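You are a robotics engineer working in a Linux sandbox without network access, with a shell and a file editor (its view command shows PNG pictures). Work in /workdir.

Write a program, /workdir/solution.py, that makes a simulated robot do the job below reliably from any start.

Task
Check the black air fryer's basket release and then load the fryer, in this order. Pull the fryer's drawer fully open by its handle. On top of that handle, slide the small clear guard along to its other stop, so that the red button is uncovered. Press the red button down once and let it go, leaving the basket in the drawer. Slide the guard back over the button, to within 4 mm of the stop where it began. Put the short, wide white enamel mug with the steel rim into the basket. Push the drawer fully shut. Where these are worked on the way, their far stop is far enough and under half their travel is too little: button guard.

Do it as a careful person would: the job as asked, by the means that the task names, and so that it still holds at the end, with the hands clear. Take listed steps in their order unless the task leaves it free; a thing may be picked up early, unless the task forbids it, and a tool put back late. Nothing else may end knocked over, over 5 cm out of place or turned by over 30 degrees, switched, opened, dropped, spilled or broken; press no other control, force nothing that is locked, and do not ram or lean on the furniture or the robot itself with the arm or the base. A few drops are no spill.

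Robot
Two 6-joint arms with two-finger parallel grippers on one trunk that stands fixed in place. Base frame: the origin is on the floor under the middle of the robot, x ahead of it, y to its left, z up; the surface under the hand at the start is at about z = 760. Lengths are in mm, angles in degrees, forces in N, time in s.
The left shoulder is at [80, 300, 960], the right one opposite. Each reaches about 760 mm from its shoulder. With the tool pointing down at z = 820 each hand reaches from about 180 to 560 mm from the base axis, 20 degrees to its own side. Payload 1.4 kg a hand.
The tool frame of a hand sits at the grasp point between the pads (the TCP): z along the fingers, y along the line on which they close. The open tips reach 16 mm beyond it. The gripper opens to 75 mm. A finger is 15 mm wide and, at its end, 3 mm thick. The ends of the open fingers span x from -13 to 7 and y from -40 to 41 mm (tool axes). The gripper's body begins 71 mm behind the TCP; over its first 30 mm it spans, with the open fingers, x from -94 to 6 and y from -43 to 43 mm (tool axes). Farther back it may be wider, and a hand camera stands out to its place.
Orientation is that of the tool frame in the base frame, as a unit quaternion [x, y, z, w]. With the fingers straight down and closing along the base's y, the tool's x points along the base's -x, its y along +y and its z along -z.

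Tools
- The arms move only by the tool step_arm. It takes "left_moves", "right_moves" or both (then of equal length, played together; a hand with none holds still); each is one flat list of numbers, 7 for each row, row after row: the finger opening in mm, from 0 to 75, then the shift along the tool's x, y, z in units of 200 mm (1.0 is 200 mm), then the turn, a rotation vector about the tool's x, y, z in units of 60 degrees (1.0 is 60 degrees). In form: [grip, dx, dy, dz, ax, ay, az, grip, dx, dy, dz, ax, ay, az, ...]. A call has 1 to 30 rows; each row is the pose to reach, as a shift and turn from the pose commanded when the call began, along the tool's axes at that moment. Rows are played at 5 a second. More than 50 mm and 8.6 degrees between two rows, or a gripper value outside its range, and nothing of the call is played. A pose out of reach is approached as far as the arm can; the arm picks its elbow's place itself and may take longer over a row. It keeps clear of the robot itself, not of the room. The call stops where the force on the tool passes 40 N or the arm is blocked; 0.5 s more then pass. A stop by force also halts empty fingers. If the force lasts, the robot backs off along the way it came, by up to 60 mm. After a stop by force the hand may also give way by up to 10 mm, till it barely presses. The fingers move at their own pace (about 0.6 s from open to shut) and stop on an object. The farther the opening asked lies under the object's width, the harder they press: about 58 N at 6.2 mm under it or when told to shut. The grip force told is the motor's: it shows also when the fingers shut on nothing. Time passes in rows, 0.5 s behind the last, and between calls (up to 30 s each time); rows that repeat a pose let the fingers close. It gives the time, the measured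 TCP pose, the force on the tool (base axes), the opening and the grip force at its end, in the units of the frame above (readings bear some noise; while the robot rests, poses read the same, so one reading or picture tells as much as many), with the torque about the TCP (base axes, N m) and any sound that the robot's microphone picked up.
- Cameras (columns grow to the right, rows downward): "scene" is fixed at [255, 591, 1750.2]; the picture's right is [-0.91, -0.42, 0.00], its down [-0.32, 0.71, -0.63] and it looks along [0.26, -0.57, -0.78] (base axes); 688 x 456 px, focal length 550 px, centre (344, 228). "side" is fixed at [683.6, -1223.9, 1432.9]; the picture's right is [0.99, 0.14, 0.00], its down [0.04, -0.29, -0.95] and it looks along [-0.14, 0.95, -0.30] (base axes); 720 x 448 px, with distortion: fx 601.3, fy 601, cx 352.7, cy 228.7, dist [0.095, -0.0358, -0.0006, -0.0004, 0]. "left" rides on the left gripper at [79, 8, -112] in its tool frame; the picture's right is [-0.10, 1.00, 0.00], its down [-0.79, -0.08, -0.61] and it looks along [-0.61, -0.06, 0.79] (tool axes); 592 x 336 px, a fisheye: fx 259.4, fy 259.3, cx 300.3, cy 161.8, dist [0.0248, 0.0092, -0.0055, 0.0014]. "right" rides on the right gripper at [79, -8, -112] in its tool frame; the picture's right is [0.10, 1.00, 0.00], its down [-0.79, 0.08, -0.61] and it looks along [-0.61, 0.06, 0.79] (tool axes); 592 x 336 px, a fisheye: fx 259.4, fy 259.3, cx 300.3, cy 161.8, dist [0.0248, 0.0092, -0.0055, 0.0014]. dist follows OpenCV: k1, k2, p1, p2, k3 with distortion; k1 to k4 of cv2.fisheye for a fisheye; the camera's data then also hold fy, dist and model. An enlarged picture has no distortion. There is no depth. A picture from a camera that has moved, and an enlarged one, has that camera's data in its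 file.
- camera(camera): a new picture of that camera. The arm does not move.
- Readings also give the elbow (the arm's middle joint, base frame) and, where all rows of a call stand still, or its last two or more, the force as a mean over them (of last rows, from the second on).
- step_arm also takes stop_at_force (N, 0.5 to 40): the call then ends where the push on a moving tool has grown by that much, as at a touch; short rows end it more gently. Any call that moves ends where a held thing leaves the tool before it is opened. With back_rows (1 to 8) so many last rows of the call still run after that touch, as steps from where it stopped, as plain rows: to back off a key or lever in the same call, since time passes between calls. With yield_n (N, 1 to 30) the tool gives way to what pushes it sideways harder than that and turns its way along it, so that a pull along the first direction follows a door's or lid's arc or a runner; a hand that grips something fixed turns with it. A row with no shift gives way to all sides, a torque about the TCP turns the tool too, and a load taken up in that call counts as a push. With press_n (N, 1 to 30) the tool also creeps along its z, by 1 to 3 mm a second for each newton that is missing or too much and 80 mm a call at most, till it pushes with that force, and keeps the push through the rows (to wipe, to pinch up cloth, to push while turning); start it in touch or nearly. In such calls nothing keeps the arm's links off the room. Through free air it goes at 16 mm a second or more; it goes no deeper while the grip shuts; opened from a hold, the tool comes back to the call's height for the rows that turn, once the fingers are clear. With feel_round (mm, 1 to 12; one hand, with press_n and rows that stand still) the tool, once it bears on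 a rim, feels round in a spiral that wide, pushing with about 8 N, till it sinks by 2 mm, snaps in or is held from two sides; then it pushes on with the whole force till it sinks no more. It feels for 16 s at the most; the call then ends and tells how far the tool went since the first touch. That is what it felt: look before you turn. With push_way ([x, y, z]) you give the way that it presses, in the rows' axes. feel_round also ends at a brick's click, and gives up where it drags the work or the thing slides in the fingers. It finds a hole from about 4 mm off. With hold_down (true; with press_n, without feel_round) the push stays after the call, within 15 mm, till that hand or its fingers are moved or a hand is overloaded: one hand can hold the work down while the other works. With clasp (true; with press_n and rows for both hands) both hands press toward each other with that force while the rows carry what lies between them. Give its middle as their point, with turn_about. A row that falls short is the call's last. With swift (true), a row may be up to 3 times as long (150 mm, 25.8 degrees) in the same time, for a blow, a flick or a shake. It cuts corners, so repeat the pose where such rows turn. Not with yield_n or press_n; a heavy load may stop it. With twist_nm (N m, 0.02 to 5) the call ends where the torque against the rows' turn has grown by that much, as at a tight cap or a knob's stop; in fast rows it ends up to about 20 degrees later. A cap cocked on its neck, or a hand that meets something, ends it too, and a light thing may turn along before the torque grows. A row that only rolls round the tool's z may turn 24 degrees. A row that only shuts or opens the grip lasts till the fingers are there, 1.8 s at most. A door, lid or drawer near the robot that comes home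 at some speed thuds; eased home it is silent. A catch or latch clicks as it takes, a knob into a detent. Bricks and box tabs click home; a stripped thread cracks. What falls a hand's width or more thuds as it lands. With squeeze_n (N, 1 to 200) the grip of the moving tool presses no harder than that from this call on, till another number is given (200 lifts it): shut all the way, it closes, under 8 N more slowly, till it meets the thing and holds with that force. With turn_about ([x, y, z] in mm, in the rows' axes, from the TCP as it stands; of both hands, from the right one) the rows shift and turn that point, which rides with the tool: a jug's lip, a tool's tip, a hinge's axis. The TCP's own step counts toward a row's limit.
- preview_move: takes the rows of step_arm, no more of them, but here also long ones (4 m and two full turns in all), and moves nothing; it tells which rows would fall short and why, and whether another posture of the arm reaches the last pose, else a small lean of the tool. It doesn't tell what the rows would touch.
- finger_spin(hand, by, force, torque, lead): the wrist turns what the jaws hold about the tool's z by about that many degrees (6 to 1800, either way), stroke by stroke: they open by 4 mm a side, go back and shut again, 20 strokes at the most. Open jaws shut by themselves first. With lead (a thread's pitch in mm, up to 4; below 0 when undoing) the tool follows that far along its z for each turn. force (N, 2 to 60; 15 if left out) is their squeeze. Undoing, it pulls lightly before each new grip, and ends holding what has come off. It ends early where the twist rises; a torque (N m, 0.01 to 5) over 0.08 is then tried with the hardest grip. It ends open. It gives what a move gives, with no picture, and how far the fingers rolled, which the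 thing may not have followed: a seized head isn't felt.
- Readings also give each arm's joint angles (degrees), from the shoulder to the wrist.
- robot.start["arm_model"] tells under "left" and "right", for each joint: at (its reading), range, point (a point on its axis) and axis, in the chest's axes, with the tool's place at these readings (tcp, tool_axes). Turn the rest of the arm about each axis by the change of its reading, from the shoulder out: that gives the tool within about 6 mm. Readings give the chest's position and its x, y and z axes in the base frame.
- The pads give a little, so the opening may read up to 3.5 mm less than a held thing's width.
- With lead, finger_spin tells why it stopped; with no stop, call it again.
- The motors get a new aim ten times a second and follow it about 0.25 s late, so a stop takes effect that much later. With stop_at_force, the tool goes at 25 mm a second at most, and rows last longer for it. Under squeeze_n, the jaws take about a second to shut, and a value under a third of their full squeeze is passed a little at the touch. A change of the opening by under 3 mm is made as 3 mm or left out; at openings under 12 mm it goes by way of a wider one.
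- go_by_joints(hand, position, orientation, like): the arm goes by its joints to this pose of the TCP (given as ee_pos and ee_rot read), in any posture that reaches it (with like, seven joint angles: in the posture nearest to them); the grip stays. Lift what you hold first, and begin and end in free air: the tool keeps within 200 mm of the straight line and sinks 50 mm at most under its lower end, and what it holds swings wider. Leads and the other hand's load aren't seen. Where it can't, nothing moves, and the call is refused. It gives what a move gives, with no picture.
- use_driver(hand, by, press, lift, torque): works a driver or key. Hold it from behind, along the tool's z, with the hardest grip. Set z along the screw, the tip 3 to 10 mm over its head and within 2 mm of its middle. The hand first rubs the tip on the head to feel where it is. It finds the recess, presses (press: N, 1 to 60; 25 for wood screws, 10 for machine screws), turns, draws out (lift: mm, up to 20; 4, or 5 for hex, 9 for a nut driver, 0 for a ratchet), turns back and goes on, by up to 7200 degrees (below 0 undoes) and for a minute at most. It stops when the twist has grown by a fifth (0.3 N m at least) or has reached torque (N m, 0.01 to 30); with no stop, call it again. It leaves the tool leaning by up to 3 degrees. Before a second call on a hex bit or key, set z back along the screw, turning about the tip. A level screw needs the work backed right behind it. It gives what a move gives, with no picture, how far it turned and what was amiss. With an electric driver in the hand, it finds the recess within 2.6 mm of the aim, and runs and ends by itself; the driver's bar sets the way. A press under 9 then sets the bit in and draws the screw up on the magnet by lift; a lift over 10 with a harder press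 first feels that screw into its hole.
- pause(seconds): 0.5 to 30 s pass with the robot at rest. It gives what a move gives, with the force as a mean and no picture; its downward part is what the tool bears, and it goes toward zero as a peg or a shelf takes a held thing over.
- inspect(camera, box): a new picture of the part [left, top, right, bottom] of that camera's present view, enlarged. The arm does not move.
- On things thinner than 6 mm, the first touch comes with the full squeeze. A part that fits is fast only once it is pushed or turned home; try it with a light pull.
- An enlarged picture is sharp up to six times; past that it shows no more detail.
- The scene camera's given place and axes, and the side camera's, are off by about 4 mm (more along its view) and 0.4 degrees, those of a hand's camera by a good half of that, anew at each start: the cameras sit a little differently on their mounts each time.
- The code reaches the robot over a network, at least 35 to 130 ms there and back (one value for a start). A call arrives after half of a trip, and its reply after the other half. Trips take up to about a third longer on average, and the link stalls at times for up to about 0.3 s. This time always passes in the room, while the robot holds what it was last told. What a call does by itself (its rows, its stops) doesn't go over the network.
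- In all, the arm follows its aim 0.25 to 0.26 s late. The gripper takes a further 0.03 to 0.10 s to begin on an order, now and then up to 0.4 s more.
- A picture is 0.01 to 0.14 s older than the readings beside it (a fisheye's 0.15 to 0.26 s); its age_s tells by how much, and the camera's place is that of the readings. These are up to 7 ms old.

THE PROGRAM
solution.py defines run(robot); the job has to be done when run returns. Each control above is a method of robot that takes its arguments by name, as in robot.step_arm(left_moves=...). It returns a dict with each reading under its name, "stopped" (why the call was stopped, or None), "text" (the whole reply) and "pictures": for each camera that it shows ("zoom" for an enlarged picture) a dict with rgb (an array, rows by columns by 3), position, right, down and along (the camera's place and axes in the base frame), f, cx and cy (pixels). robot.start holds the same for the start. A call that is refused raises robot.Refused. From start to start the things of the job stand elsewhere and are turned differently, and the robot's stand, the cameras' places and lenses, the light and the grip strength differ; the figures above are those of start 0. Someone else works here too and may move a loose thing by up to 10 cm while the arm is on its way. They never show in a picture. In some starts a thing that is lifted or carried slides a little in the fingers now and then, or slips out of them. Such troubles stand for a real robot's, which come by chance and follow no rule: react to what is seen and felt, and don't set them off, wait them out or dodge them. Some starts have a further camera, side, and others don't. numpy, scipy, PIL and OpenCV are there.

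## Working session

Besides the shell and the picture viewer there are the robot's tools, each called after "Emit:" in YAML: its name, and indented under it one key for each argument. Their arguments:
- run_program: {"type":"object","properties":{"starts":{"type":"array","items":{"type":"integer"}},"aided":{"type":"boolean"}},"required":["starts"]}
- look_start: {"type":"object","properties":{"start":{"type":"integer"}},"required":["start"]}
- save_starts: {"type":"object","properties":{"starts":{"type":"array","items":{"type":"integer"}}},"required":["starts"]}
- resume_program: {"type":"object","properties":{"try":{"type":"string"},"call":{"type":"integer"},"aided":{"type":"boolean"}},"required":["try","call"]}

Start 0 reads:
clock: 0.0
left_ee_pos: [398.2, 300.4, 885.6]
left_ee_rot: [0.001, 1.0, -0.004, 0.003]
left_ft_force: [0.3, -0.3, 0.4]
left_torque: [-0.01, 0.0, 0.03]
left_width: 75.1
left_gripper_force: 0.1
left_joint angles: [-0.2, 26.7, 0.0, 93.2, 59.9, 89.5, -0.3]
left_elbow: [199.1, 301.0, 1195.9]
right_ee_pos: [397.9, -300.0, 884.3]
right_ee_rot: [-0.001, 1.0, 0.004, 0.002]
right_ft_force: [-0.1, -0.9, -0.2]
right_torque: [0.0, -0.01, 0.04]
right_width: 75.1
right_gripper_force: 0.0
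right_joint angles: [-0.2, 26.8, 0.0, 93.2, 59.8, 89.5, -0.2]
right_elbow: [199.0, -300.1, 1195.9]
chest position: [-0.1, -0.2, 960.1]
chest axes: [[1.0, 0.0, 0.0], [0.0, 1.0, 0.0], [0.0, 0.0, 1.0]]
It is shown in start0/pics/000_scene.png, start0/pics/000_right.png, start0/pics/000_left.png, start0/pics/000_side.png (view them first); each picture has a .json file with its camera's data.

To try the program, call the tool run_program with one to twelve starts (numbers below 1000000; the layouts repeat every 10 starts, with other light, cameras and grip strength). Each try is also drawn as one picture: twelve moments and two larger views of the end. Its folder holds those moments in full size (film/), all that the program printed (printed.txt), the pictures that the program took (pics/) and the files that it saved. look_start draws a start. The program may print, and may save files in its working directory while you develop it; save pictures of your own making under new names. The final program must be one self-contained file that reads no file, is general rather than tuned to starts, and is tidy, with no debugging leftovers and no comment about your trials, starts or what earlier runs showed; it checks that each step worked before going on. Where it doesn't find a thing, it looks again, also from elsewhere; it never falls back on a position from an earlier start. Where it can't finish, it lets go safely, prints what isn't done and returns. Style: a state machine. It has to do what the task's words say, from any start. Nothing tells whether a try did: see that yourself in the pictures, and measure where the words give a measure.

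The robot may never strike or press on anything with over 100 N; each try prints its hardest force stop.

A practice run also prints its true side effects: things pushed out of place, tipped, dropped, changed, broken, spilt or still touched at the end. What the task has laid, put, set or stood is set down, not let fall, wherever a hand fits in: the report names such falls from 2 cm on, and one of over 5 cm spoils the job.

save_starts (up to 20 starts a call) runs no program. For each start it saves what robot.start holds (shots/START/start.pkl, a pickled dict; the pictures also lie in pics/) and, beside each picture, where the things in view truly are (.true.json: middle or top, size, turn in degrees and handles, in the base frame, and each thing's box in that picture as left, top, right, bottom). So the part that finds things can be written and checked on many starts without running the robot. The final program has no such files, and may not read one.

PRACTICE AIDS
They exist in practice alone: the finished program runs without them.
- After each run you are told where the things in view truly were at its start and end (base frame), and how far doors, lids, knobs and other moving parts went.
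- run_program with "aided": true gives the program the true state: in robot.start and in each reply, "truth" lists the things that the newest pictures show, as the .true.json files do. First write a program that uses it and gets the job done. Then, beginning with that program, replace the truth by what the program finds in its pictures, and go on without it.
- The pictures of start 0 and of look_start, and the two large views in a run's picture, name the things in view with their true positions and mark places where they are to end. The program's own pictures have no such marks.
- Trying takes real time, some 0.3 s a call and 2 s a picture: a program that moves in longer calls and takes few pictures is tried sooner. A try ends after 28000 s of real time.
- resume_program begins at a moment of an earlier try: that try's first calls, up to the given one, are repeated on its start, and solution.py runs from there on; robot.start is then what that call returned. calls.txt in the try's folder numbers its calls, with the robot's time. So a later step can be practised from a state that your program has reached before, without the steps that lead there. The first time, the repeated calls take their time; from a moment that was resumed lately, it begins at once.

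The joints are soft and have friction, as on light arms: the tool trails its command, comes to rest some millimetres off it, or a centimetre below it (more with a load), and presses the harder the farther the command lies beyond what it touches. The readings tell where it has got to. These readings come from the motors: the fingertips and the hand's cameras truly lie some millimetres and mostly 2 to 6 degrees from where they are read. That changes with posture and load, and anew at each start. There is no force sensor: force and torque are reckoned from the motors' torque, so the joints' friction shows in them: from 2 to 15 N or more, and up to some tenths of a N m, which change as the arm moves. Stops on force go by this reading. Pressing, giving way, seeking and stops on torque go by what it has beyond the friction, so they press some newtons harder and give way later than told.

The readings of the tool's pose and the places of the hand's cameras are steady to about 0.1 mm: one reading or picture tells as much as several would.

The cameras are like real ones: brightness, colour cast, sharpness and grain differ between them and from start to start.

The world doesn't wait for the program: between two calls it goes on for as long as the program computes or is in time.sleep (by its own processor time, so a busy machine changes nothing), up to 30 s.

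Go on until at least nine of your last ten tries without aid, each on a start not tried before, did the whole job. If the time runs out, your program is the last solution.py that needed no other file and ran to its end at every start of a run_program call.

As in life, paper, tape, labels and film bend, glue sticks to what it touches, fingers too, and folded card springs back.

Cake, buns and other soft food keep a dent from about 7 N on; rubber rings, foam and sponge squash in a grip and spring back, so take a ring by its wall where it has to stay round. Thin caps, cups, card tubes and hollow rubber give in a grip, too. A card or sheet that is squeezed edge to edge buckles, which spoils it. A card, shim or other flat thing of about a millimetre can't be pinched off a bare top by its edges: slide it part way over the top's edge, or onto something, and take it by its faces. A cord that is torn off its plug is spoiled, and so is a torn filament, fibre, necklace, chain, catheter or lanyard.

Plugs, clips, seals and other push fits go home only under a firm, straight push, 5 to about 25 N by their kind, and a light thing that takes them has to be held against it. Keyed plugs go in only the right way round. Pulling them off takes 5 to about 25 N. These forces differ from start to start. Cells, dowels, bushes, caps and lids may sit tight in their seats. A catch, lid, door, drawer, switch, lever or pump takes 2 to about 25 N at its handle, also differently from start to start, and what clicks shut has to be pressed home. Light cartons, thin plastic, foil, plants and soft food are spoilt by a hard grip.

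```bash
cd /workdir; ls -laR . | head -50; cat start0/pics/*.json; nproc; free -g; python3 -V; pip list 2>/dev/null
```

```text
.:
total 16
drwxr-xr-x  4 agent agent 4096 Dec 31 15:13 .
drwxr-xr-x 22 root  root  4096 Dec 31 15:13 ..
drwxr-xr-x  2 agent agent 4096 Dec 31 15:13 pics
drwxr-xr-x  3 agent agent 4096 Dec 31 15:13 start0

./pics:
total 8
drwxr-xr-x 2 agent agent 4096 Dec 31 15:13 .
drwxr-xr-x 4 agent agent 4096 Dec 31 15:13 ..

./start0:
total 12
drwxr-xr-x 3 agent agent 4096 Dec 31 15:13 .
drwxr-xr-x 4 agent agent 4096 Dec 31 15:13 ..
drwxr-xr-x 2 agent agent 4096 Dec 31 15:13 pics

./start0/pics:
total 1548
drwxr-xr-x 2 agent agent   4096 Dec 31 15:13 .
drwxr-xr-x 3 agent agent   4096 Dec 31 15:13 ..
-rw-r--r-- 1 agent agent    272 Jan  1  1970 000_left.json
-rw-r--r-- 1 agent agent 286855 Jan  1  1970 000_left.png
-rw-r--r-- 1 agent agent    271 Jan  1  1970 000_right.json
-rw-r--r-- 1 agent agent 307145 Jan  1  1970 000_right.png
-rw-r--r-- 1 agent agent    195 Jan  1  1970 000_scene.json
-rw-r--r-- 1 agent agent 505864 Jan  1  1970 000_scene.png
-rw-r--r-- 1 agent agent    274 Jan  1  1970 000_side.json
-rw-r--r-- 1 agent agent 453876 Jan  1  1970 000_side.png
{"position": [318.8, 310.1, 996.4], "right": [0.0991, 0.9951, -0.0075], "down": [0.7831, -0.0734, 0.6176], "along": [0.614, -0.0672, -0.7865], "f": 259.4, "cx": 300.3, "cy": 161.8, "fy": 259.3, "dist": [0.0248, 0.0092, -0.0055, 0.0014], "model": "fisheye", "age_s": 0.215}{"position": [318.7, -307.6, 996.6], "right": [-0.0981, 0.9952, 0.0073], "down": [0.7842, 0.0728, 0.6162], "along": [0.6127, 0.0662, -0.7875], "f": 259.4, "cx": 300.3, "cy": 161.8, "fy": 259.3, "dist": [0.0248, 0.0092, -0.0055, 0.0014], "model": "fisheye", "age_s": 0.26}{"position": [255.0, 591.0, 1750.2], "right": [-0.9086, -0.4176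, 0.0], "down": [-0.3249, 0.7069, -0.6283], "along": [0.2624, -0.5709, -0.778], "f": 550.2, "cx": 344.0, "cy": 228.0, "age_s": 0.12}{"position": [683.6, -1223.9, 1432.9], "right": [0.9898, 0.1428, 0.0], "down": [0.0424, -0.2937, -0.955], "along": [-0.1364, 0.9452, -0.2967], "f": 601.3, "cx": 352.7, "cy": 228.7, "fy": 601.0, "dist": [0.095, -0.0358, -0.0006, -0.0004, 0], "model": "radial", "age_s": 0.11}2
               total        used        free      shared  buff/cache   available
Mem:               3           0           3           0           0           3
Swap:              0           0           0
Python 3.13.15
```

View /workdir/start0/pics/000_scene.png

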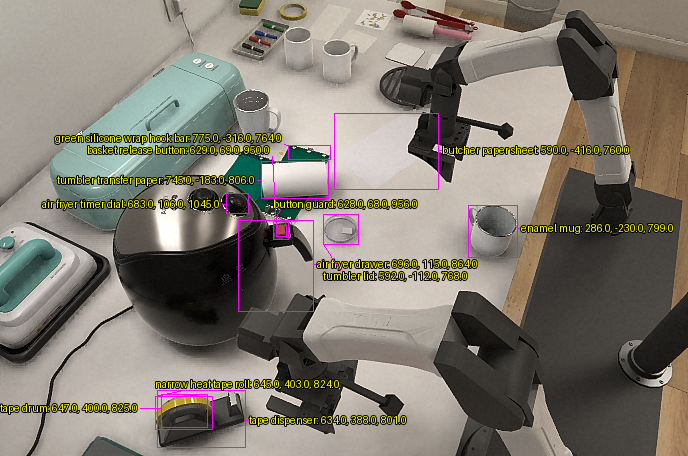

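View /workdir/start0/pics/000_side.png

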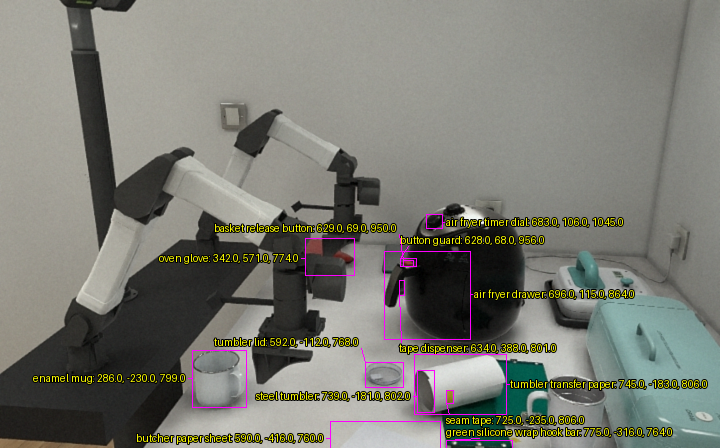

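View /workdir/start0/pics/000_left.png

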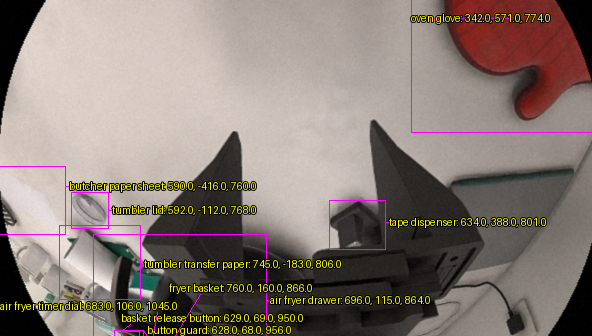

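View /workdir/start0/pics/000_right.png

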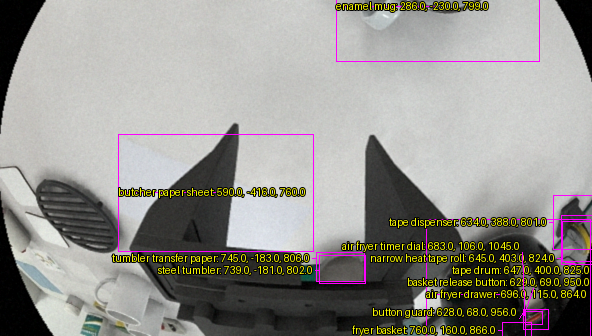

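Emit:
save_starts:
  starts: [0,1,2,3,4,5,6,7,8,9,10,11,12,13,14,15,16,17,18,19]

```text
shots/0: start.pkl, pics/000_scene.true.json, pics/000_right.true.json, pics/000_left.true.json, pics/000_side.true.json
shots/1: start.pkl, pics/000_scene.true.json, pics/000_right.true.json, pics/000_left.true.json, pics/000_side.true.json
shots/2: start.pkl, pics/000_scene.true.json, pics/000_right.true.json, pics/000_left.true.json, pics/000_side.true.json
shots/3: start.pkl, pics/000_scene.true.json, pics/000_right.true.json, pics/000_left.true.json, pics/000_side.true.json
shots/4: start.pkl, pics/000_scene.true.json, pics/000_right.true.json, pics/000_left.true.json, pics/000_side.true.json
shots/5: start.pkl, pics/000_scene.true.json, pics/000_right.true.json, pics/000_left.true.json, pics/000_side.true.json
shots/6: start.pkl, pics/000_scene.true.json, pics/000_right.true.json, pics/000_left.true.json, pics/000_side.true.json
shots/7: start.pkl, pics/000_scene.true.json, pics/000_right.true.json, pics/000_left.true.json, pics/000_side.true.json
shots/8: start.pkl, pics/000_scene.true.json, pics/000_right.true.json, pics/000_left.true.json, pics/000_side.true.json
shots/9: start.pkl, pics/000_scene.true.json, pics/000_right.true.json, pics/000_left.true.json, pics/000_side.true.json
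shots/10: start.pkl, pics/000_scene.true.json, pics/000_right.true.json, pics/000_left.true.json, pics/000_side.true.json
shots/11: start.pkl, pics/000_scene.true.json, pics/000_right.true.json, pics/000_left.true.json, pics/000_side.true.json
shots/12: start.pkl, pics/000_scene.true.json, pics/000_right.true.json, pics/000_left.true.json, pics/000_side.true.json
shots/13: start.pkl, pics/000_scene.true.json, pics/000_right.true.json, pics/000_left.true.json, pics/000_side.true.json
shots/14: start.pkl, pics/000_scene.true.json, pics/000_right.true.json, pics/000_left.true.json, pics/000_side.true.json
shots/15: start.pkl, pics/000_scene.true.json, pics/000_right.true.json, pics/000_left.true.json, pics/000_side.true.json
shots/16: start.pkl, pics/000_scene.true.json, pics/000_right.true.json, pics/000_left.true.json, pics/000_side.true.json
shots/17: start.pkl, pics/000_scene.true.json, pics/000_right.true.json, pics/000_left.true.json, pics/000_side.true.json
shots/18: start.pkl, pics/000_scene.true.json, pics/000_right.true.json, pics/000_left.true.json, pics/000_side.true.json
shots/19: start.pkl, pics/000_scene.true.json, pics/000_right.true.json, pics/000_left.true.json, pics/000_side.true.json
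```

```bash
cd /workdir; find . -type f | head -40; python3 -c "
import numpy, scipy, cv2, PIL
print(numpy.__version__, scipy.__version__, cv2.__version__, PIL.__version__)
import pkgutil
print([m.name for m in pkgutil.iter_modules()][:400])
"; which gcc g++ cc
```

```text
./shots/3/start.pkl
./shots/3/pics/000_scene.png
./shots/3/pics/000_left.json
./shots/3/pics/000_left.png
./shots/3/pics/000_side.true.json
./shots/3/pics/000_scene.json
./shots/3/pics/000_scene.true.json
./shots/3/pics/000_right.true.json
./shots/3/pics/000_right.png
./shots/3/pics/000_left.true.json
./shots/3/pics/000_side.json
./shots/3/pics/000_right.json
./shots/3/pics/000_side.png
./shots/8/start.pkl
./shots/8/pics/000_scene.png
./shots/8/pics/000_left.json
./shots/8/pics/000_left.png
./shots/8/pics/000_side.true.json
./shots/8/pics/000_scene.json
./shots/8/pics/000_scene.true.json
./shots/8/pics/000_right.true.json
./shots/8/pics/000_right.png
./shots/8/pics/000_left.true.json
./shots/8/pics/000_side.json
./shots/8/pics/000_right.json
./shots/8/pics/000_side.png
./shots/5/start.pkl
./shots/5/pics/000_scene.png
./shots/5/pics/000_left.json
./shots/5/pics/000_left.png
./shots/5/pics/000_side.true.json
./shots/5/pics/000_scene.json
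./shots/5/pics/000_scene.true.json
./shots/5/pics/000_right.true.json
./shots/5/pics/000_right.png
./shots/5/pics/000_left.true.json
./shots/5/pics/000_side.json
./shots/5/pics/000_right.json
./shots/5/pics/000_side.png
./shots/17/start.pkl
2.3.5 1.16.1 4.12.0 12.3.0
['cv2', 'robot_link', '__future__', '__hello__', '__phello__', '_aix_support', '_android_support', '_apple_support', '_collections_abc', '_colorize', '_compat_pickle', '_compression', '_ios_support', '_markupbase', '_opcode_metadata', '_osx_support', '_py_abc', '_pydatetime', '_pydecimal', '_pyio', '_pylong', '_pyrepl', '_sitebuiltins', '_strptime', '_sysconfigdata__linux_x86_64-linux-gnu', '_threading_local', '_weakrefset', 'abc', 'antigravity', 'argparse', 'ast', 'asyncio', 'base64', 'bdb', 'bisect', 'bz2', 'cProfile', 'calendar', 'cmd', 'code', 'codecs', 'codeop', 'collections', 'colorsys', 'compileall', 'concurrent', 'configparser', 'contextlib', 'contextvars', 'copy', 'copyreg', 'csv', 'ctypes', 'curses', 'dataclasses', 'datetime', 'dbm', 'decimal', 'difflib', 'dis', 'doctest', 'email', 'encodings', 'ensurepip', 'enum', 'filecmp', 'fileinput', 'fnmatch', 'fractions', 'ftplib', 'functools', 'genericpath', 'getopt', 'getpass', 'gettext', 'glob', 'graphlib', 'gzip', 'hashlib', 'heapq', 'hmac', 'html', 'http', 'idlelib', 'imaplib', 'importlib', 'inspect', 'io', 'ipaddress', 'json', 'keyword', 'linecache', 'locale', 'logging', 'lzma', 'mailbox', 'mimetypes', 'modulefinder', 'multiprocessing', 'netrc', 'ntpath', 'nturl2path', 'numbers', 'opcode', 'operator', 'optparse', 'os', 'pathlib', 'pdb', 'pickle', 'pickletools', 'pkgutil', 'platform', 'plistlib', 'poplib', 'posixpath', 'pprint', 'profile', 'pstats', 'pty', 'py_compile', 'pyclbr', 'pydoc', 'pydoc_data', 'queue', 'quopri', 'random', 're', 'reprlib', 'rlcompleter',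 'runpy', 'sched', 'secrets', 'selectors', 'shelve', 'shlex', 'shutil', 'signal', 'site', 'smtplib', 'socket', 'socketserver', 'sqlite3', 'sre_compile', 'sre_constants', 'sre_parse', 'ssl', 'stat', 'statistics', 'string', 'stringprep', 'struct', 'subprocess', 'symtable', 'sysconfig', 'tabnanny', 'tarfile', 'tempfile', 'test', 'textwrap', 'this', 'threading', 'timeit', 'tkinter', 'token', 'tokenize', 'tomllib', 'trace', 'traceback', 'tracemalloc', 'tty', 'turtle', 'turtledemo', 'types', 'typing', 'unittest', 'urllib', 'uuid', 'venv', 'warnings', 'wave', 'weakref', 'webbrowser', 'wsgiref', 'xml', 'xmlrpc', 'zipapp', 'zipfile', 'zipimport', 'zoneinfo', '_asyncio', '_bisect', '_blake2', '_bz2', '_codecs_cn', '_codecs_hk', '_codecs_iso2022', '_codecs_jp', '_codecs_kr', '_codecs_tw', '_contextvars', '_csv', '_ctypes', '_ctypes_test', '_curses', '_curses_panel', '_datetime', '_dbm', '_decimal', '_elementtree', '_gdbm', '_hashlib', '_heapq', '_interpchannels', '_interpqueues', '_interpreters', '_json', '_lsprof', '_lzma', '_md5', '_multibytecodec', '_multiprocessing', '_opcode', '_pickle', '_posixshmem', '_posixsubprocess', '_queue', '_random', '_sha1', '_sha2', '_sha3', '_socket', '_sqlite3', '_ssl', '_statistics', '_struct', '_testbuffer', '_testcapi', '_testclinic', '_testclinic_limited', '_testexternalinspection', '_testimportmultiple', '_testinternalcapi', '_testlimitedcapi', '_testmultiphase', '_testsinglephase', '_uuid', '_xxtestfuzz', '_zoneinfo', 'array', 'binascii', 'cmath', 'fcntl', 'grp', 'math', 'mmap', 'pyexpat', 'readline', 'resource', 'select', 'syslog', 'termios', 'unicodedata', 'xxlimited', 'xxlimited_35', 'xxsubtype', 'zlib', 'OpenGL', 'PIL', 'absl', 'etils', 'fsspec', 'glfw', 'importlib_resources', 'mujoco', 'numpy', 'scipy', 'typing_extensions', 'zipp']which: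 no gcc in (/usr/local/sbin:/usr/local/bin:/usr/sbin:/usr/bin:/sbin:/bin)
which: no g++ in (/usr/local/sbin:/usr/local/bin:/usr/sbin:/usr/bin:/sbin:/bin)
which: no cc in (/usr/local/sbin:/usr/local/bin:/usr/sbin:/usr/bin:/sbin:/bin)
```

```bash
cd /workdir; python3 -c "
import pickle,json,pprint
s=pickle.load(open('shots/0/start.pkl','rb'))
for k,v in s.items():
    if k=='pictures':
        for c,p in v.items(): print(c,{a:(b if a!='rgb' else b.shape) for a,b in p.items()})
    else: print(k,':',v)
for t in json.load(open('shots/0/pics/000_scene.true.json')): print(t)
"; cat shots/0/pics/000_scene.true.json | head -c 6000
```

```text
stopped : None
text : clock: 0.0
left_ee_pos: [398.2, 300.4, 885.6]
left_ee_rot: [0.001, 1.0, -0.004, 0.003]
left_ft_force: [0.3, -0.3, 0.4]
left_torque: [-0.01, 0.0, 0.03]
left_width: 75.1
left_gripper_force: 0.1
left_joint angles: [-0.2, 26.7, 0.0, 93.2, 59.9, 89.5, -0.3]
left_elbow: [199.1, 301.0, 1195.9]
right_ee_pos: [397.9, -300.0, 884.3]
right_ee_rot: [-0.001, 1.0, 0.004, 0.002]
right_ft_force: [-0.1, -0.9, -0.2]
right_torque: [0.0, -0.01, 0.04]
right_width: 75.1
right_gripper_force: 0.0
right_joint angles: [-0.2, 26.8, 0.0, 93.2, 59.8, 89.5, -0.2]
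right_elbow: [199.0, -300.1, 1195.9]
chest position: [-0.1, -0.2, 960.1]
chest axes: [[1.0, 0.0, 0.0], [0.0, 1.0, 0.0], [0.0, 0.0, 1.0]]
clock : 0.0
left_ee_pos : [398.2, 300.4, 885.6]
left_ee_rot : [0.001, 1.0, -0.004, 0.003]
left_ft_force : [0.3, -0.3, 0.4]
left_torque : [-0.01, 0.0, 0.03]
left_width : 75.1
left_gripper_force : 0.1
left_joint angles : [-0.2, 26.7, 0.0, 93.2, 59.9, 89.5, -0.3]
left_elbow : [199.1, 301.0, 1195.9]
right_ee_pos : [397.9, -300.0, 884.3]
right_ee_rot : [-0.001, 1.0, 0.004, 0.002]
right_ft_force : [-0.1, -0.9, -0.2]
right_torque : [0.0, -0.01, 0.04]
right_width : 75.1
right_gripper_force : 0.0
right_joint angles : [-0.2, 26.8, 0.0, 93.2, 59.8, 89.5, -0.2]
right_elbow : [199.0, -300.1, 1195.9]
chest position : [-0.1, -0.2, 960.1]
chest axes : [[1.0, 0.0, 0.0], [0.0, 1.0, 0.0], [0.0, 0.0, 1.0]]
scene {'position': array([ 255. ,  591. , 1750.2]), 'right': array([-0.9086, -0.4176,  0.    ]), 'down': array([-0.3249,  0.7069, -0.6283]), 'along': array([ 0.2624, -0.5709, -0.778 ]), 'f': 550.2, 'cx': 344.0, 'cy': 228.0, 'age_s': 0.12, 'rgb': (456, 688, 3)}
right {'position': array([ 318.7, -307.6,  996.6]), 'right': array([-0.0981,  0.9952,  0.0073]), 'down': array([0.7842, 0.0728, 0.6162]), 'along': array([ 0.6127,  0.0662, -0.7875]), 'f': 259.4, 'cx': 300.3, 'cy': 161.8, 'fy': 259.3, 'dist': array([ 0.0248,  0.0092, -0.0055,  0.0014]), 'model': 'fisheye', 'age_s': 0.26, 'rgb': (336, 592, 3)}
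left {'position': array([318.8, 310.1, 996.4]), 'right': array([ 0.0991,  0.9951, -0.0075]), 'down': array([ 0.7831, -0.0734,  0.6176]), 'along': array([ 0.614 , -0.0672, -0.7865]), 'f': 259.4, 'cx': 300.3, 'cy': 161.8, 'fy': 259.3, 'dist': array([ 0.0248,  0.0092, -0.0055,  0.0014]), 'model': 'fisheye', 'age_s': 0.215, 'rgb': (336, 592, 3)}
side {'position': array([  683.6, -1223.9,  1432.9]), 'right': array([0.9898, 0.1428, 0.    ]), 'down': array([ 0.0424, -0.2937, -0.955 ]), 'along': array([-0.1364,  0.9452, -0.2967]), 'f': 601.3, 'cx': 352.7, 'cy': 228.7, 'fy': 601.0, 'dist': array([ 0.095 , -0.0358, -0.0006, -0.0004,  0.    ]), 'model': 'radial', 'age_s': 0.11, 'rgb': (448, 720, 3)}
arm_model : {'left': {'at': [-0.25, 26.68, 0.0, 93.17, 59.86, 89.54, -0.33], 'range': [[-148.0, 173.0], [-88.0, 118.0], [0.0, 0.0], [2.0, 175.0], [-88.0, 88.0], [2.0, 178.0], [-118.0, 118.0]], 'point': [[60.0, 300.0, -40.9], [80.0, 300.1, 0.0], [80.0, 300.1, 0.0], [198.5, 300.6, 235.9], [440.9, 301.6, 166.0], [480.8, 301.8, 92.2], [441.4, 301.4, 56.7]], 'axis': [[0.0, 0.0, -1.0], [-0.0043, 1.0, 0.0], [0.0, 0.0, 0.0], [-0.0043, 1.0, 0.0], [-0.0043, 1.0, 0.0], [1.0, 0.0043, 0.0052], [-0.0052, 0.008, 1.0]], 'slides': [False, False, False, False, False, False, False], 'tcp': [398.1, 300.4, -74.5], 'tool_axes': [[-1.0, 0.0015, -0.0052], [0.0015, 1.0, -0.008], [0.0052, -0.008, -1.0]]}, 'right': {'at': [-0.18, 26.82, 0.0, 93.23, 59.77, 89.54, -0.25], 'range': [[-148.0, 173.0], [-88.0, 118.0], [0.0, 0.0], [2.0, 175.0], [-88.0, 88.0], [2.0, 178.0], [-118.0, 118.0]], 'point': [[60.0, -300.0, -40.9], [80.0, -300.0, 0.0], [80.0, -300.0, 0.0], [199.1, -300.4, 235.6], [441.2, -301.2, 164.8], [481.0, -301.3, 91.0], [441.6, -300.9, 55.5]], 'axis': [[0.0, 0.0, 1.0], [0.0032, 1.0, 0.0], [0.0, 0.0, 0.0],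 [0.0032, 1.0, 0.0], [0.0032, 1.0, 0.0], [-1.0, 0.0032, -0.0031], [0.0032, 0.008, -1.0]], 'slides': [False, False, False, False, False, False, False], 'tcp': [398.0, -299.9, -75.6], 'tool_axes': [[-1.0, -0.0011, -0.0032], [-0.0012, 1.0, 0.008], [0.0032, 0.008, -1.0]]}}
time_s
things
{"time_s": 0.0, "things": [{"name": "air fryer drawer", "centre": [696.0, 115.0, 864.0], "handles": [[599.0, 48.0, 901.0]], "moves": "slides", "axis": [-0.82, -0.57, 0.0], "now": 0.0, "shut_open": [0.0, 235.0], "box": [238, 220, 313, 311]}, {"name": "button guard", "centre": [628.0, 68.0, 956.0], "handles": [[621.0, 62.0, 959.0]], "moves": "slides", "axis": [-0.82, -0.57, 0.0], "now": 0.0, "shut_open": [0.0, 22.0], "box": [273, 221, 288, 239]}, {"name": "basket release button", "centre": [629.0, 69.0, 950.0], "handles": [[629.0, 69.0, 955.0]], "moves": "slides", "axis": [0.0, 0.0, -1.0], "now": -0.0, "shut_open": [0.0, 5.0], "box": [276, 225, 286, 236]}, {"name": "enamel mug", "centre": [286.0, -230.0, 799.0], "size": [112.0, 83.0, 78.0], "yaw": -27.0, "tilt": 0, "foot_top_z": [760.0, 838.0], "box": [468, 205, 517, 257]}, {"name": "butcher paper sheet", "centre": [590.0, -416.0, 760.0], "corners": [[710.0, -326.0, 760.0], [572.0, -267.0, 760.0], [470.0, -506.0, 761.0], [609.0, -565.0, 761.0]], "top_z": 761.0, "own_corners": [[572.0, -267.0, 760.0], [470.0, -506.0, 761.0], [609.0, -565.0, 761.0], [710.0, -326.0, 760.0]], "lies_open": 1.0, "box": [334, 113, 438, 189]}, {"name": "tape dispenser", "centre": [634.0, 388.0, 801.0], "size": [150.0, 54.0, 82.0], "yaw": 43.0, "tilt": 0, "foot_top_z": [760.0, 842.0], "box": [157, 390, 245, 447]}, {"name": "narrow heat tape roll", "centre": [645.0, 403.0, 824.0], "size": [92.0, 92.0, 12.0], "yaw": 43.0, "tilt": 92, "foot_top_z": [777.0, 870.0], "box": [155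, 396, 212, 429]}, {"name": "tape drum", "centre": [647.0, 400.0, 825.0], "moves": "turns", "axis": [-0.68, 0.73, 0.0], "pivot": [648.0, 400.0, 825.0], "now": -0.0, "shut_open": [0.0, 360.0], "box": [161, 394, 207, 427]}, {"name": "tumbler lid", "centre": [592.0, -112.0, 768.0], "size": [78.0, 78.0, 16.0], "yaw": -70.0, "tilt": 0, "foot_top_z": [760.0, 776.0], "box": [323, 214, 358, 244]}, {"name": "oven glove", "centre": [342.0, 571.0, 774.0], "size": [292.0, 180.0, 28.0], "yaw": -86.0, "tilt": 0, "foot_top_z": [760.0, 788.0]}, {"name": "seam tape", "centre": [725.0, -235.0, 806.0], "size": [25.0, 12.0, 2.0], "yaw": -55.0, "tilt": 82, "foot_top_z": [794.0, 819.0]}, {"name": "steel tumbler", "centre": [739.0, -181.0, 802.0], "size": [80.0, 80.0, 132.0], "yaw": -63.0, "tilt": 90, "foot_top_z": [758.0, 845.0]}, {"name": "tumbler transfer paper", "centre": [745.0, -183.0, 806.0], "corners": [[831.0, -178.0, 812.0], [788.0, -107.0, 812.0], [658.0, -182.0, 799.0], [696.0, -252.0, 803.0]], "top_z": 843.0, "own_corners": [[684.0, -233.0, 838.0], [700.0, -251.0, 806.0], [831.0, -178.0, 812.0], [813.0, -156.0, 839.0]], "lies_open": 0.3, "box": [261, 161, 328, 198]}, {"name": "air fryer timer dial", "centre": [683.0, 106.0, 1045.0], "handles": [[683.0, 106.0, 1045.0]], "moves": "turns", "axis": [0.46, 0.32, -0.83], "pivot": [687.0, 109.0, 1038.0], "now": 0.0, "shut_open": [0.0, 300.0], "box": [226, 193, 248, 213]}, {"name": "fryer basket", "centre": [760.0, 160.0, 866.0], "size": [201.0, 201.0, 143.0], "yaw": -145.0, "tilt": 0, "foot_top_z": [794.0, 937.0]}, {"name": "green silicone wrap hook bar", "centre": [775.0, -316.0, 764.0], "size": [18.0, 112.0, 8.0], "yaw": 95.0, "tilt": 2, "foot_top_z": [760.0, 768.0], "box": [288, 145, 330, 159]}]}
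```

```bash
cd /workdir; mkdir -p v; python3 -c "
import cv2,numpy as np
for name,rng in (('a',range(0,6)),('b',range(6,12)),('c',range(12,18))):
    ims=[]
    for i in rng:
        im=cv2.imread(f'shots/{i}/pics/000_scene.png'); print(i,im.shape)
        c=np.zeros((500,760,3),np.uint8); h,w=im.shape[:2]; c[:min(h,500),:min(w,760)]=im[:500,:760]
        cv2.putText(c,str(i),(5,25),0,1,(0,0,255),2); ims.append(c)
    cv2.imwrite(f'v/scene_{name}.png',np.vstack([np.hstack(ims[j:j+2]) for j in (0,2,4)]))
"
```

```text
0 (456, 688, 3)
1 (456, 688, 3)
2 (456, 688, 3)
3 (456, 688, 3)
4 (456, 688, 3)
5 (456, 688, 3)
6 (456, 688, 3)
7 (456, 688, 3)
8 (456, 688, 3)
9 (456, 688, 3)
10 (456, 688, 3)
11 (456, 688, 3)
12 (456, 688, 3)
13 (456, 688, 3)
14 (456, 688, 3)
15 (456, 688, 3)
16 (456, 688, 3)
17 (456, 688, 3)
```

View /workdir/v/scene_a.png

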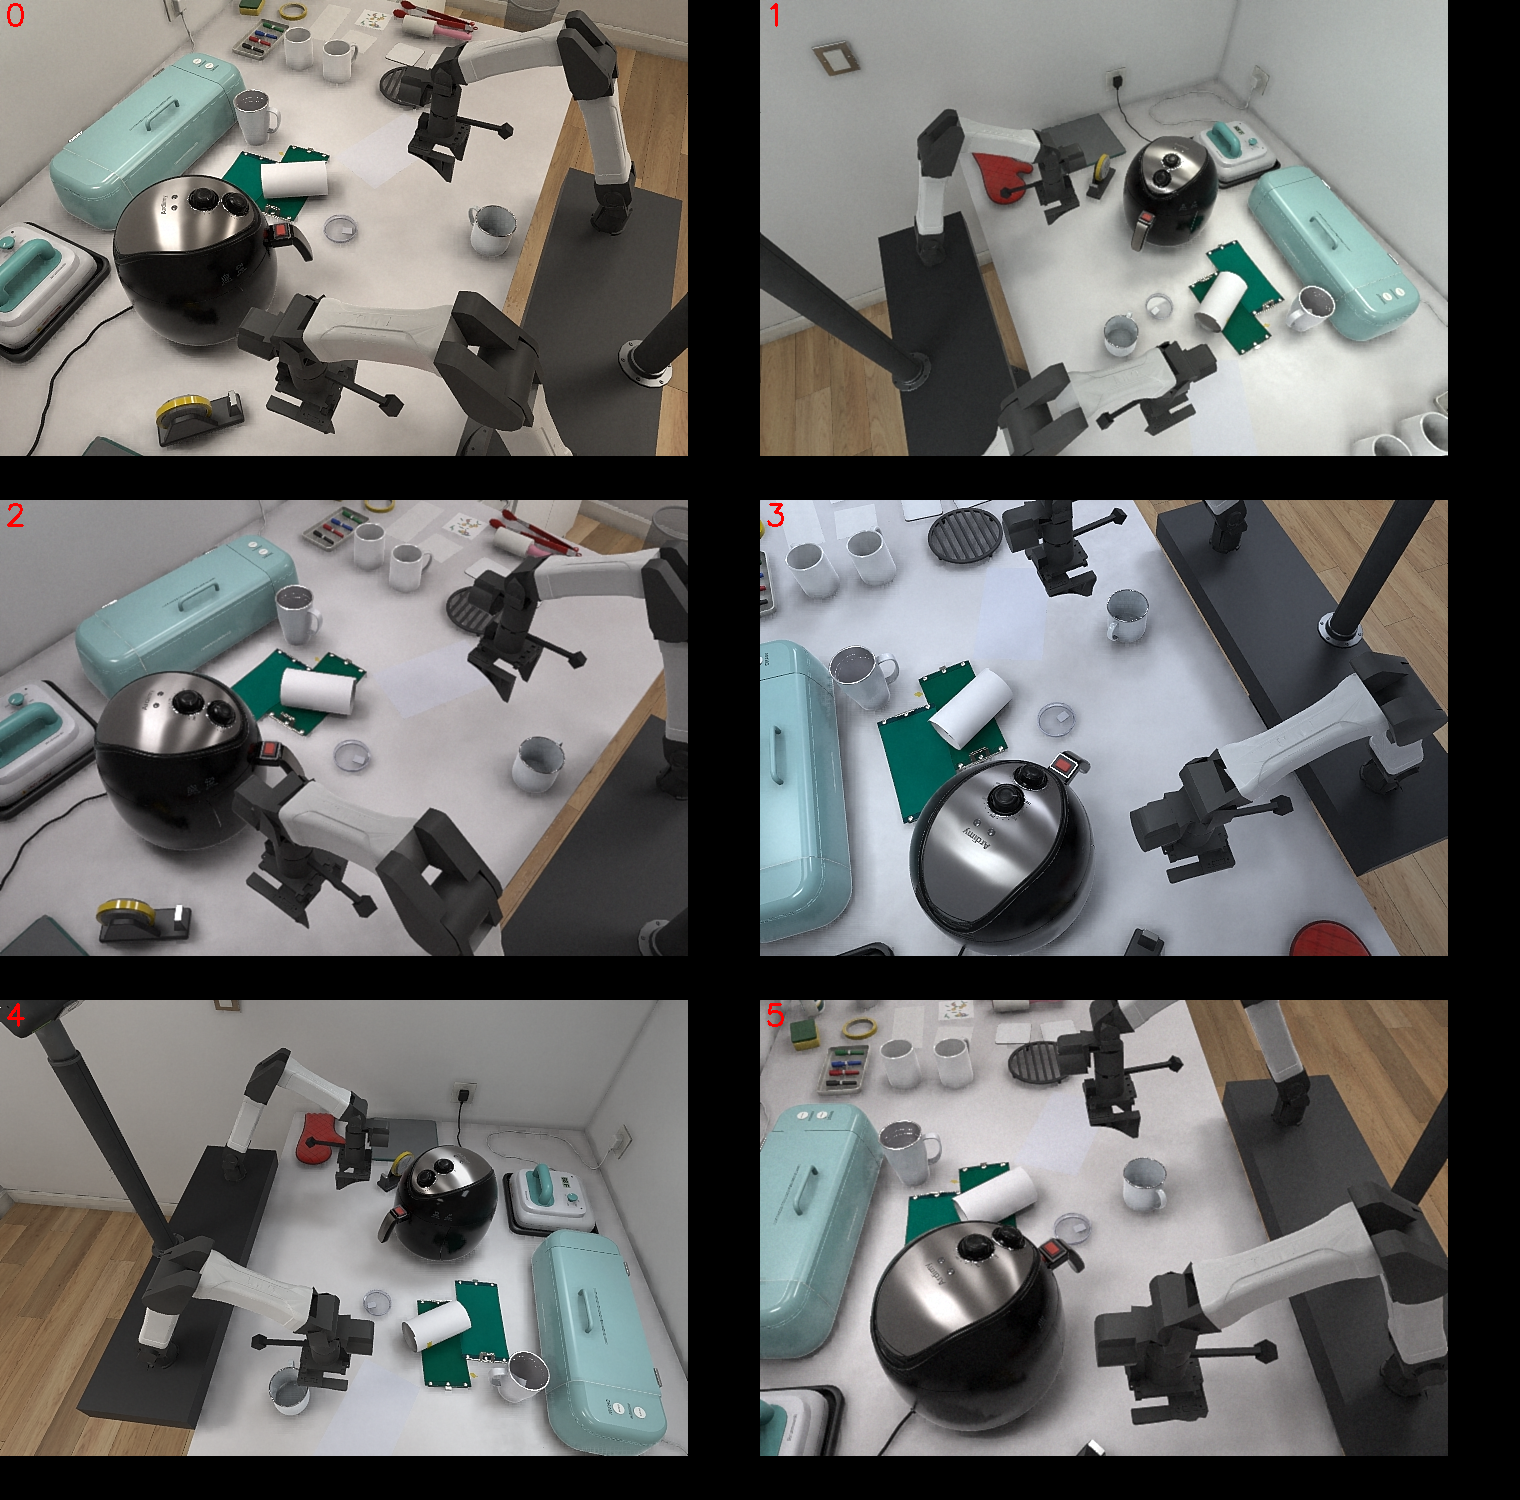

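View /workdir/v/scene_b.png

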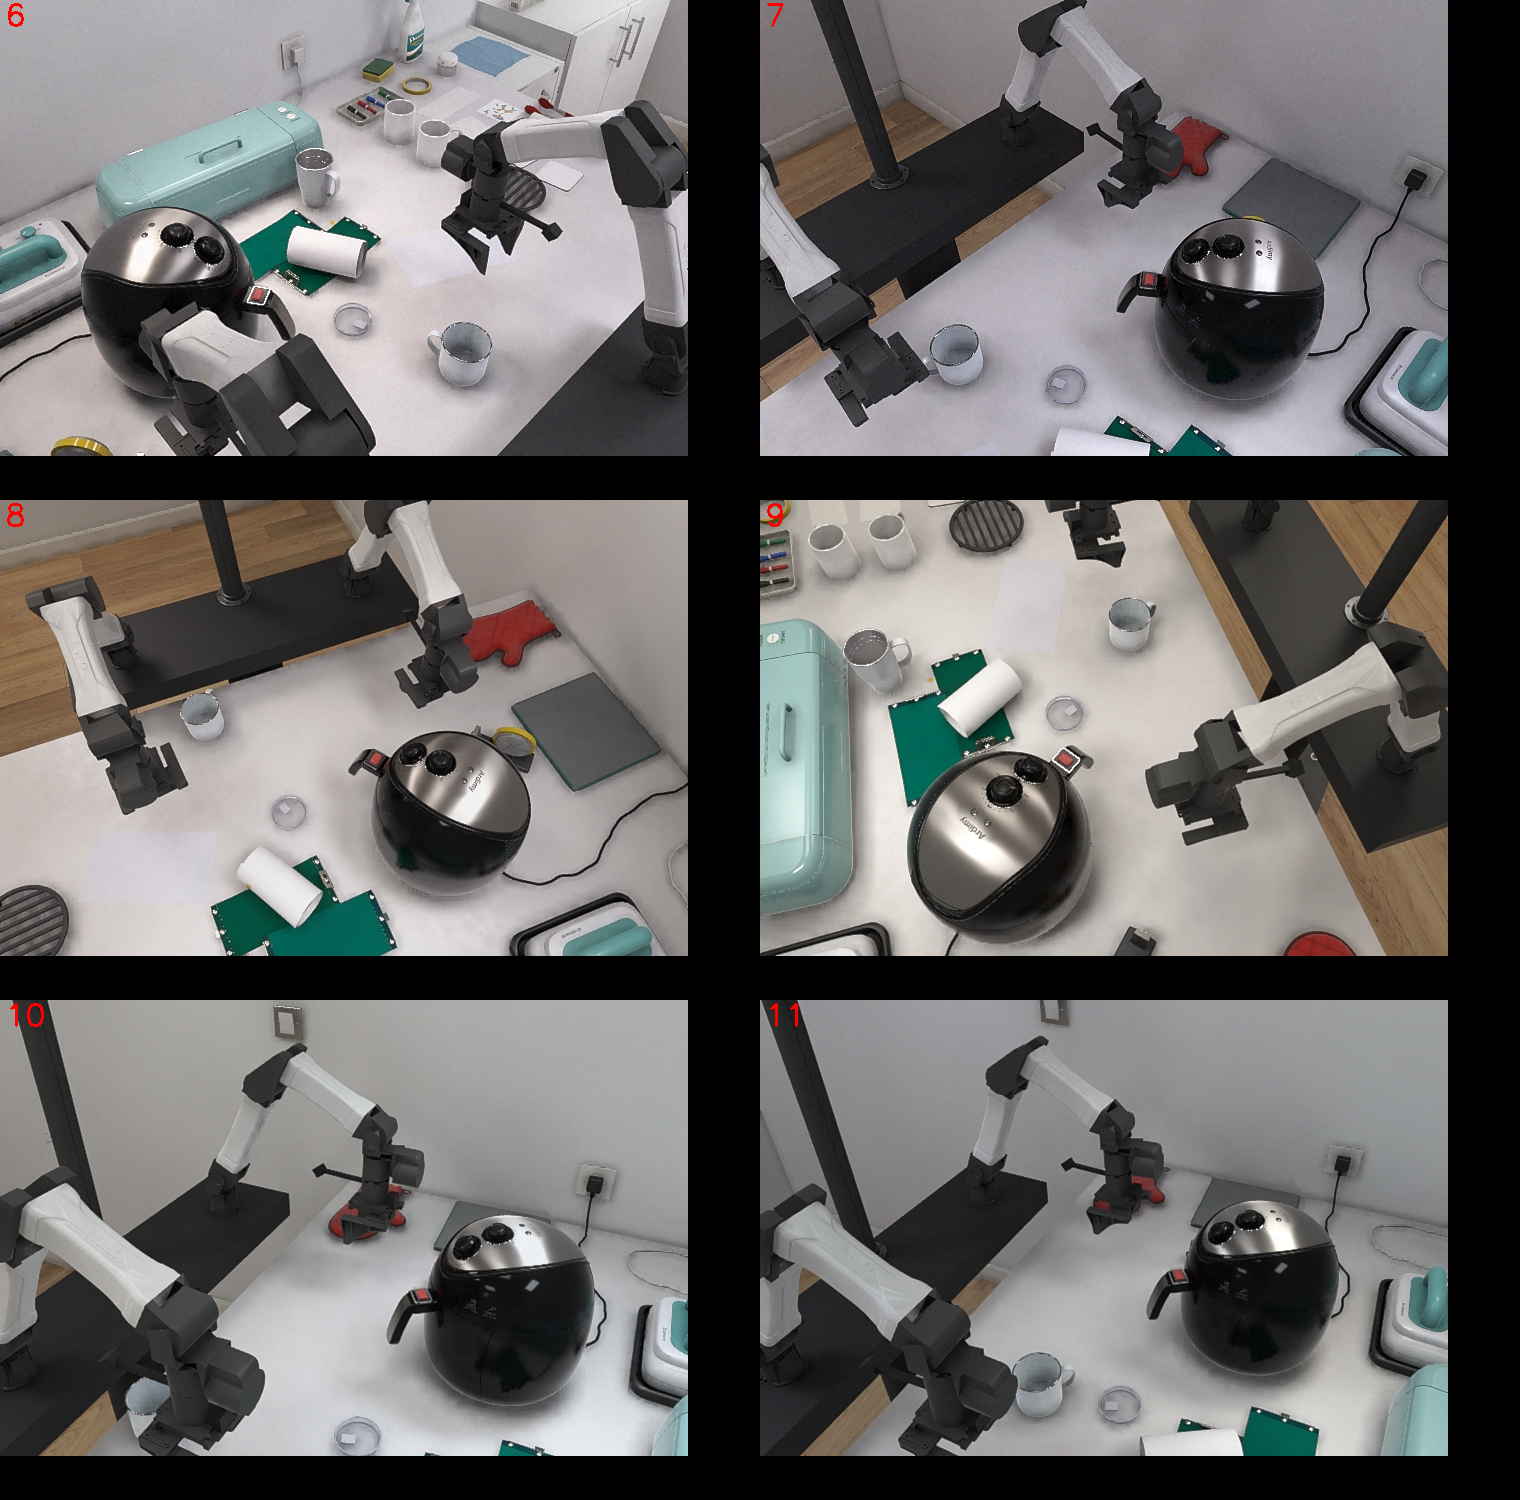

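```bash
cd /workdir; python3 -c "
import pickle,json,numpy as np
for i in range(20):
    s=pickle.load(open(f'shots/{i}/start.pkl','rb'))
    T={t['name']:t for t in json.load(open(f'shots/{i}/pics/000_scene.true.json'))['things']}
    d=T['air fryer drawer']; m=T.get('enamel mug'); g=T['button guard']
    print(i,'btn',T['basket release button']['handles'],'ang %.0f'%np.degrees(np.arctan2(-d['axis'][1],-d['axis'][0])),d['shut_open'],g['shut_open'],g['now'],'mug',m and (m['centre'],m['size'],m['yaw'],m['foot_top_z']),list(s['pictures']), s['pictures']['scene']['position'],s['pictures']['scene']['f'],s['left_ee_pos'],s['chest position'])
"
```

```text
0 btn [[629.0, 69.0, 955.0]] ang 35 [0.0, 235.0] [0.0, 22.0] 0.0 mug ([286.0, -230.0, 799.0], [112.0, 83.0, 78.0], -27.0, [760.0, 838.0]) ['scene', 'right', 'left', 'side'] [ 255.   591.  1750.2] 550.2 [398.2, 300.4, 885.6] [-0.1, -0.2, 960.1]
1 btn [[629.0, 119.0, 955.0]] ang 35 [0.0, 235.0] [0.0, 22.0] 0.0 mug ([459.0, -97.0, 799.0], [112.0, 83.0, 78.0], 42.0, [760.0, 838.0]) ['scene', 'right', 'left', 'side'] [ 255.  -430.9 1811.8] 396.6 [393.4, 299.2, 888.0] [-0.1, 0.1, 960.1]
2 btn [[629.0, 169.0, 955.0]] ang 35 [0.0, 235.0] [0.0, 22.0] 0.0 mug ([281.0, -230.0, 799.0], [112.0, 83.0, 78.0], -98.0, [760.0, 838.0]) ['scene', 'right', 'left', 'side'] [ 140.2  547.2 1790.2] 602.3 [398.3, 297.0, 885.9] [0.1, -0.0, 960.1]
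3 btn [[579.0, 119.0, 955.0]] ang 35 [0.0, 235.0] [0.0, 22.0] 0.0 mug ([331.0, -221.0, 799.0], [112.0, 83.0, 78.0], 35.0, [760.0, 838.0]) ['scene', 'right', 'left', 'side'] [ 656.9  503.5 1814.6] 587.7 [396.7, 301.0, 885.4] [0.0, -0.1, 959.9]
4 btn [[579.0, 119.0, 955.0]] ang 35 [0.0, 235.0] [0.0, 22.0] 0.0 mug ([354.0, -318.0, 799.0], [112.0, 83.0, 78.0], 98.0, [760.0, 838.0]) ['scene', 'right', 'left', 'side'] [ 511.2 -623.8 1766.1] 409.6 [397.0, 299.9, 885.1] [-0.0, -0.1, 960.1]
5 btn [[579.0, 69.0, 955.0]] ang 35 [0.0, 235.0] [0.0, 22.0] 0.0 mug ([380.0, -175.0, 799.0], [112.0, 83.0, 78.0], 117.0, [760.0, 838.0]) ['scene', 'right', 'left', 'side'] [ 554.6  630.9 1711.2] 590.6 [396.9, 297.7, 885.6] [0.1, 0.0, 959.9]
6 btn [[579.0, 119.0, 955.0]] ang 35 [0.0, 235.0] [0.0, 22.0] 0.0 mug ([343.0, -131.0, 799.0], [112.0, 83.0, 78.0], 21.0, [760.0, 838.0]) ['scene', 'right', 'left', 'side'] [-1.0000e-01  4.6000e+02  1.6978e+03] 604.1 [399.3, 298.5, 886.0] [0.2, -0.0, 960.1]
7 btn [[629.0, 119.0, 955.0]] ang 35 [0.0, 235.0] [0.0, 22.0] 0.0 mug ([409.0, -181.0, 799.0], [112.0, 83.0, 78.0], -108.0, [760.0, 838.0]) ['scene', 'right', 'left', 'side'] [ 986.8 -399.8 1736. ] 568.9 [397.3, 302.7, 886.2] [-0.0, 0.2, 959.8]
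8 btn [[579.0, 119.0, 955.0]] ang 35 [0.0, 235.0] [0.0, 22.0] 0.0 mug ([243.0, -164.0, 799.0], [112.0, 83.0, 78.0], 146.0, [760.0, 838.0]) ['scene', 'right', 'left', 'side'] [ 990.7 -108.2 1828.7] 521.6 [399.6, 302.9, 884.7] [-0.2, -0.1, 959.9]
9 btn [[629.0, 169.0, 955.0]] ang 35 [0.0, 235.0] [0.0, 22.0] 0.0 mug ([392.0, -163.0, 799.0], [112.0, 83.0, 78.0], -159.0, [760.0, 838.0]) ['scene', 'right', 'left', 'side'] [ 682.   549.6 1810.4] 583.8 [397.6, 299.3, 885.0] [0.1, -0.2, 960.2]
10 btn [[629.0, 69.0, 955.0]] ang 35 [0.0, 235.0] [0.0, 22.0] 0.0 mug ([286.0, -230.0, 799.0], [112.0, 83.0, 78.0], -27.0, [760.0, 838.0]) ['scene', 'right', 'left', 'side'] [ 844.2 -717.1 1587.2] 595.7 [398.0, 302.7, 885.6] [-0.2, 0.1, 960.0]
11 btn [[629.0, 119.0, 955.0]] ang 35 [0.0, 235.0] [0.0, 22.0] 0.0 mug ([459.0, -97.0, 799.0], [112.0, 83.0, 78.0], 42.0, [760.0, 838.0]) ['scene', 'right', 'left', 'side'] [ 833.5 -634.5 1624.6] 552.6 [392.7, 299.7, 890.7] [0.1, -0.0, 960.0]
12 btn [[629.0, 169.0, 955.0]] ang 35 [0.0, 235.0] [0.0, 22.0] 0.0 mug ([281.0, -230.0, 799.0], [112.0, 83.0, 78.0], -98.0, [760.0, 838.0]) ['scene', 'right', 'left', 'side'] [ 188.3  628.4 1748.3] 603.6 [398.5, 300.6, 885.3] [0.1, -0.1, 960.0]
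13 btn [[579.0, 119.0, 955.0]] ang 35 [0.0, 235.0] [0.0, 22.0] 0.0 mug ([331.0, -221.0, 799.0], [112.0, 83.0, 78.0], 35.0, [760.0, 838.0]) ['scene', 'right', 'left', 'side'] [ 790.7  598.6 1689.2] 534.4 [396.5, 300.7, 885.2] [-0.0, -0.1, 960.1]
14 btn [[579.0, 119.0, 955.0]] ang 35 [0.0, 235.0] [0.0, 22.0] 0.0 mug ([354.0, -318.0, 799.0], [112.0, 83.0, 78.0], 98.0, [760.0, 838.0]) ['scene', 'right', 'left', 'side'] [ 140.  -470.6 1799.4] 375.3 [396.9, 301.5, 883.9] [0.0, -0.0, 960.0]
15 btn [[579.0, 69.0, 955.0]] ang 35 [0.0, 235.0] [0.0, 22.0] 0.0 mug ([380.0, -175.0, 799.0], [112.0, 83.0, 78.0], 117.0, [760.0, 838.0]) ['scene', 'right', 'left', 'side'] [ 855.6  622.  1599.7] 524.5 [396.6, 297.4, 885.4] [0.0, -0.1, 960.1]
16 btn [[579.0, 119.0, 955.0]] ang 35 [0.0, 235.0] [0.0, 22.0] 0.0 mug ([343.0, -131.0, 799.0], [112.0, 83.0, 78.0], 21.0, [760.0, 838.0]) ['scene', 'right', 'left', 'side'] [ 151.3  469.6 1783.4] 584.7 [398.5, 299.3, 884.7] [0.2, -0.1, 960.1]
17 btn [[629.0, 119.0, 955.0]] ang 35 [0.0, 235.0] [0.0, 22.0] 0.0 mug ([409.0, -181.0, 799.0], [112.0, 83.0, 78.0], -108.0, [760.0, 838.0]) ['scene', 'right', 'left', 'side'] [ 197.2  568.4 1704.3] 525.5 [397.2, 302.3, 885.8] [-0.1, -0.1, 960.0]
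18 btn [[579.0, 119.0, 955.0]] ang 35 [0.0, 235.0] [0.0, 22.0] 0.0 mug ([243.0, -164.0, 799.0], [112.0, 83.0, 78.0], 146.0, [760.0, 838.0]) ['scene', 'right', 'left', 'side'] [ 452.5  562.4 1812.6] 626.4 [399.1, 300.7, 884.5] [0.2, 0.1, 960.1]
19 btn [[629.0, 169.0, 955.0]] ang 35 [0.0, 235.0] [0.0, 22.0] 0.0 mug ([392.0, -163.0, 799.0], [112.0, 83.0, 78.0], -159.0, [760.0, 838.0]) ['scene', 'right', 'left', 'side'] [ 423.   639.5 1746.7] 626.4 [397.5, 299.7, 884.9] [-0.0, 0.0, 960.2]
```

```bash
cd /workdir; cat > solution.py <<'EOF'
import numpy as np, pickle
def run(robot):
    s=robot.start
    print(list(s.keys()))
    tr=s['truth']
    print(type(tr), str(tr)[:1500])
    def proj(p,X):
        d=np.array(X)-p['position']; z=d@p['along']
        return p['cx']+p['f']*(d@p['right'])/z, p['cy']+p['f']*(d@p['down'])/z
    things=tr['things'] if isinstance(tr,dict) and 'things' in tr else tr
    T={t['name']:t for t in things}
    for cam in ('scene','side'):
        if cam not in s['pictures']: continue
        p=s['pictures'][cam]
        for X,r in ((np.array(T['basket release button']['centre'])+[-15,-10,-25],50),(T['enamel mug']['centre'],50)):
            u,v=proj(p,X)
            try:
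                o=robot.inspect(camera=cam,box=[int(u-r),int(v-r),int(u+r),int(v+r)])
                z=o['pictures']['zoom']; print(cam,{k:(v if k!='rgb' else v.shape) for k,v in z.items()}, o['clock'] if 'clock' in o else o.keys())
            except robot.Refused as e: print('refused',e)
    print(o['text'])
EOF
```

```text
(no output)
```

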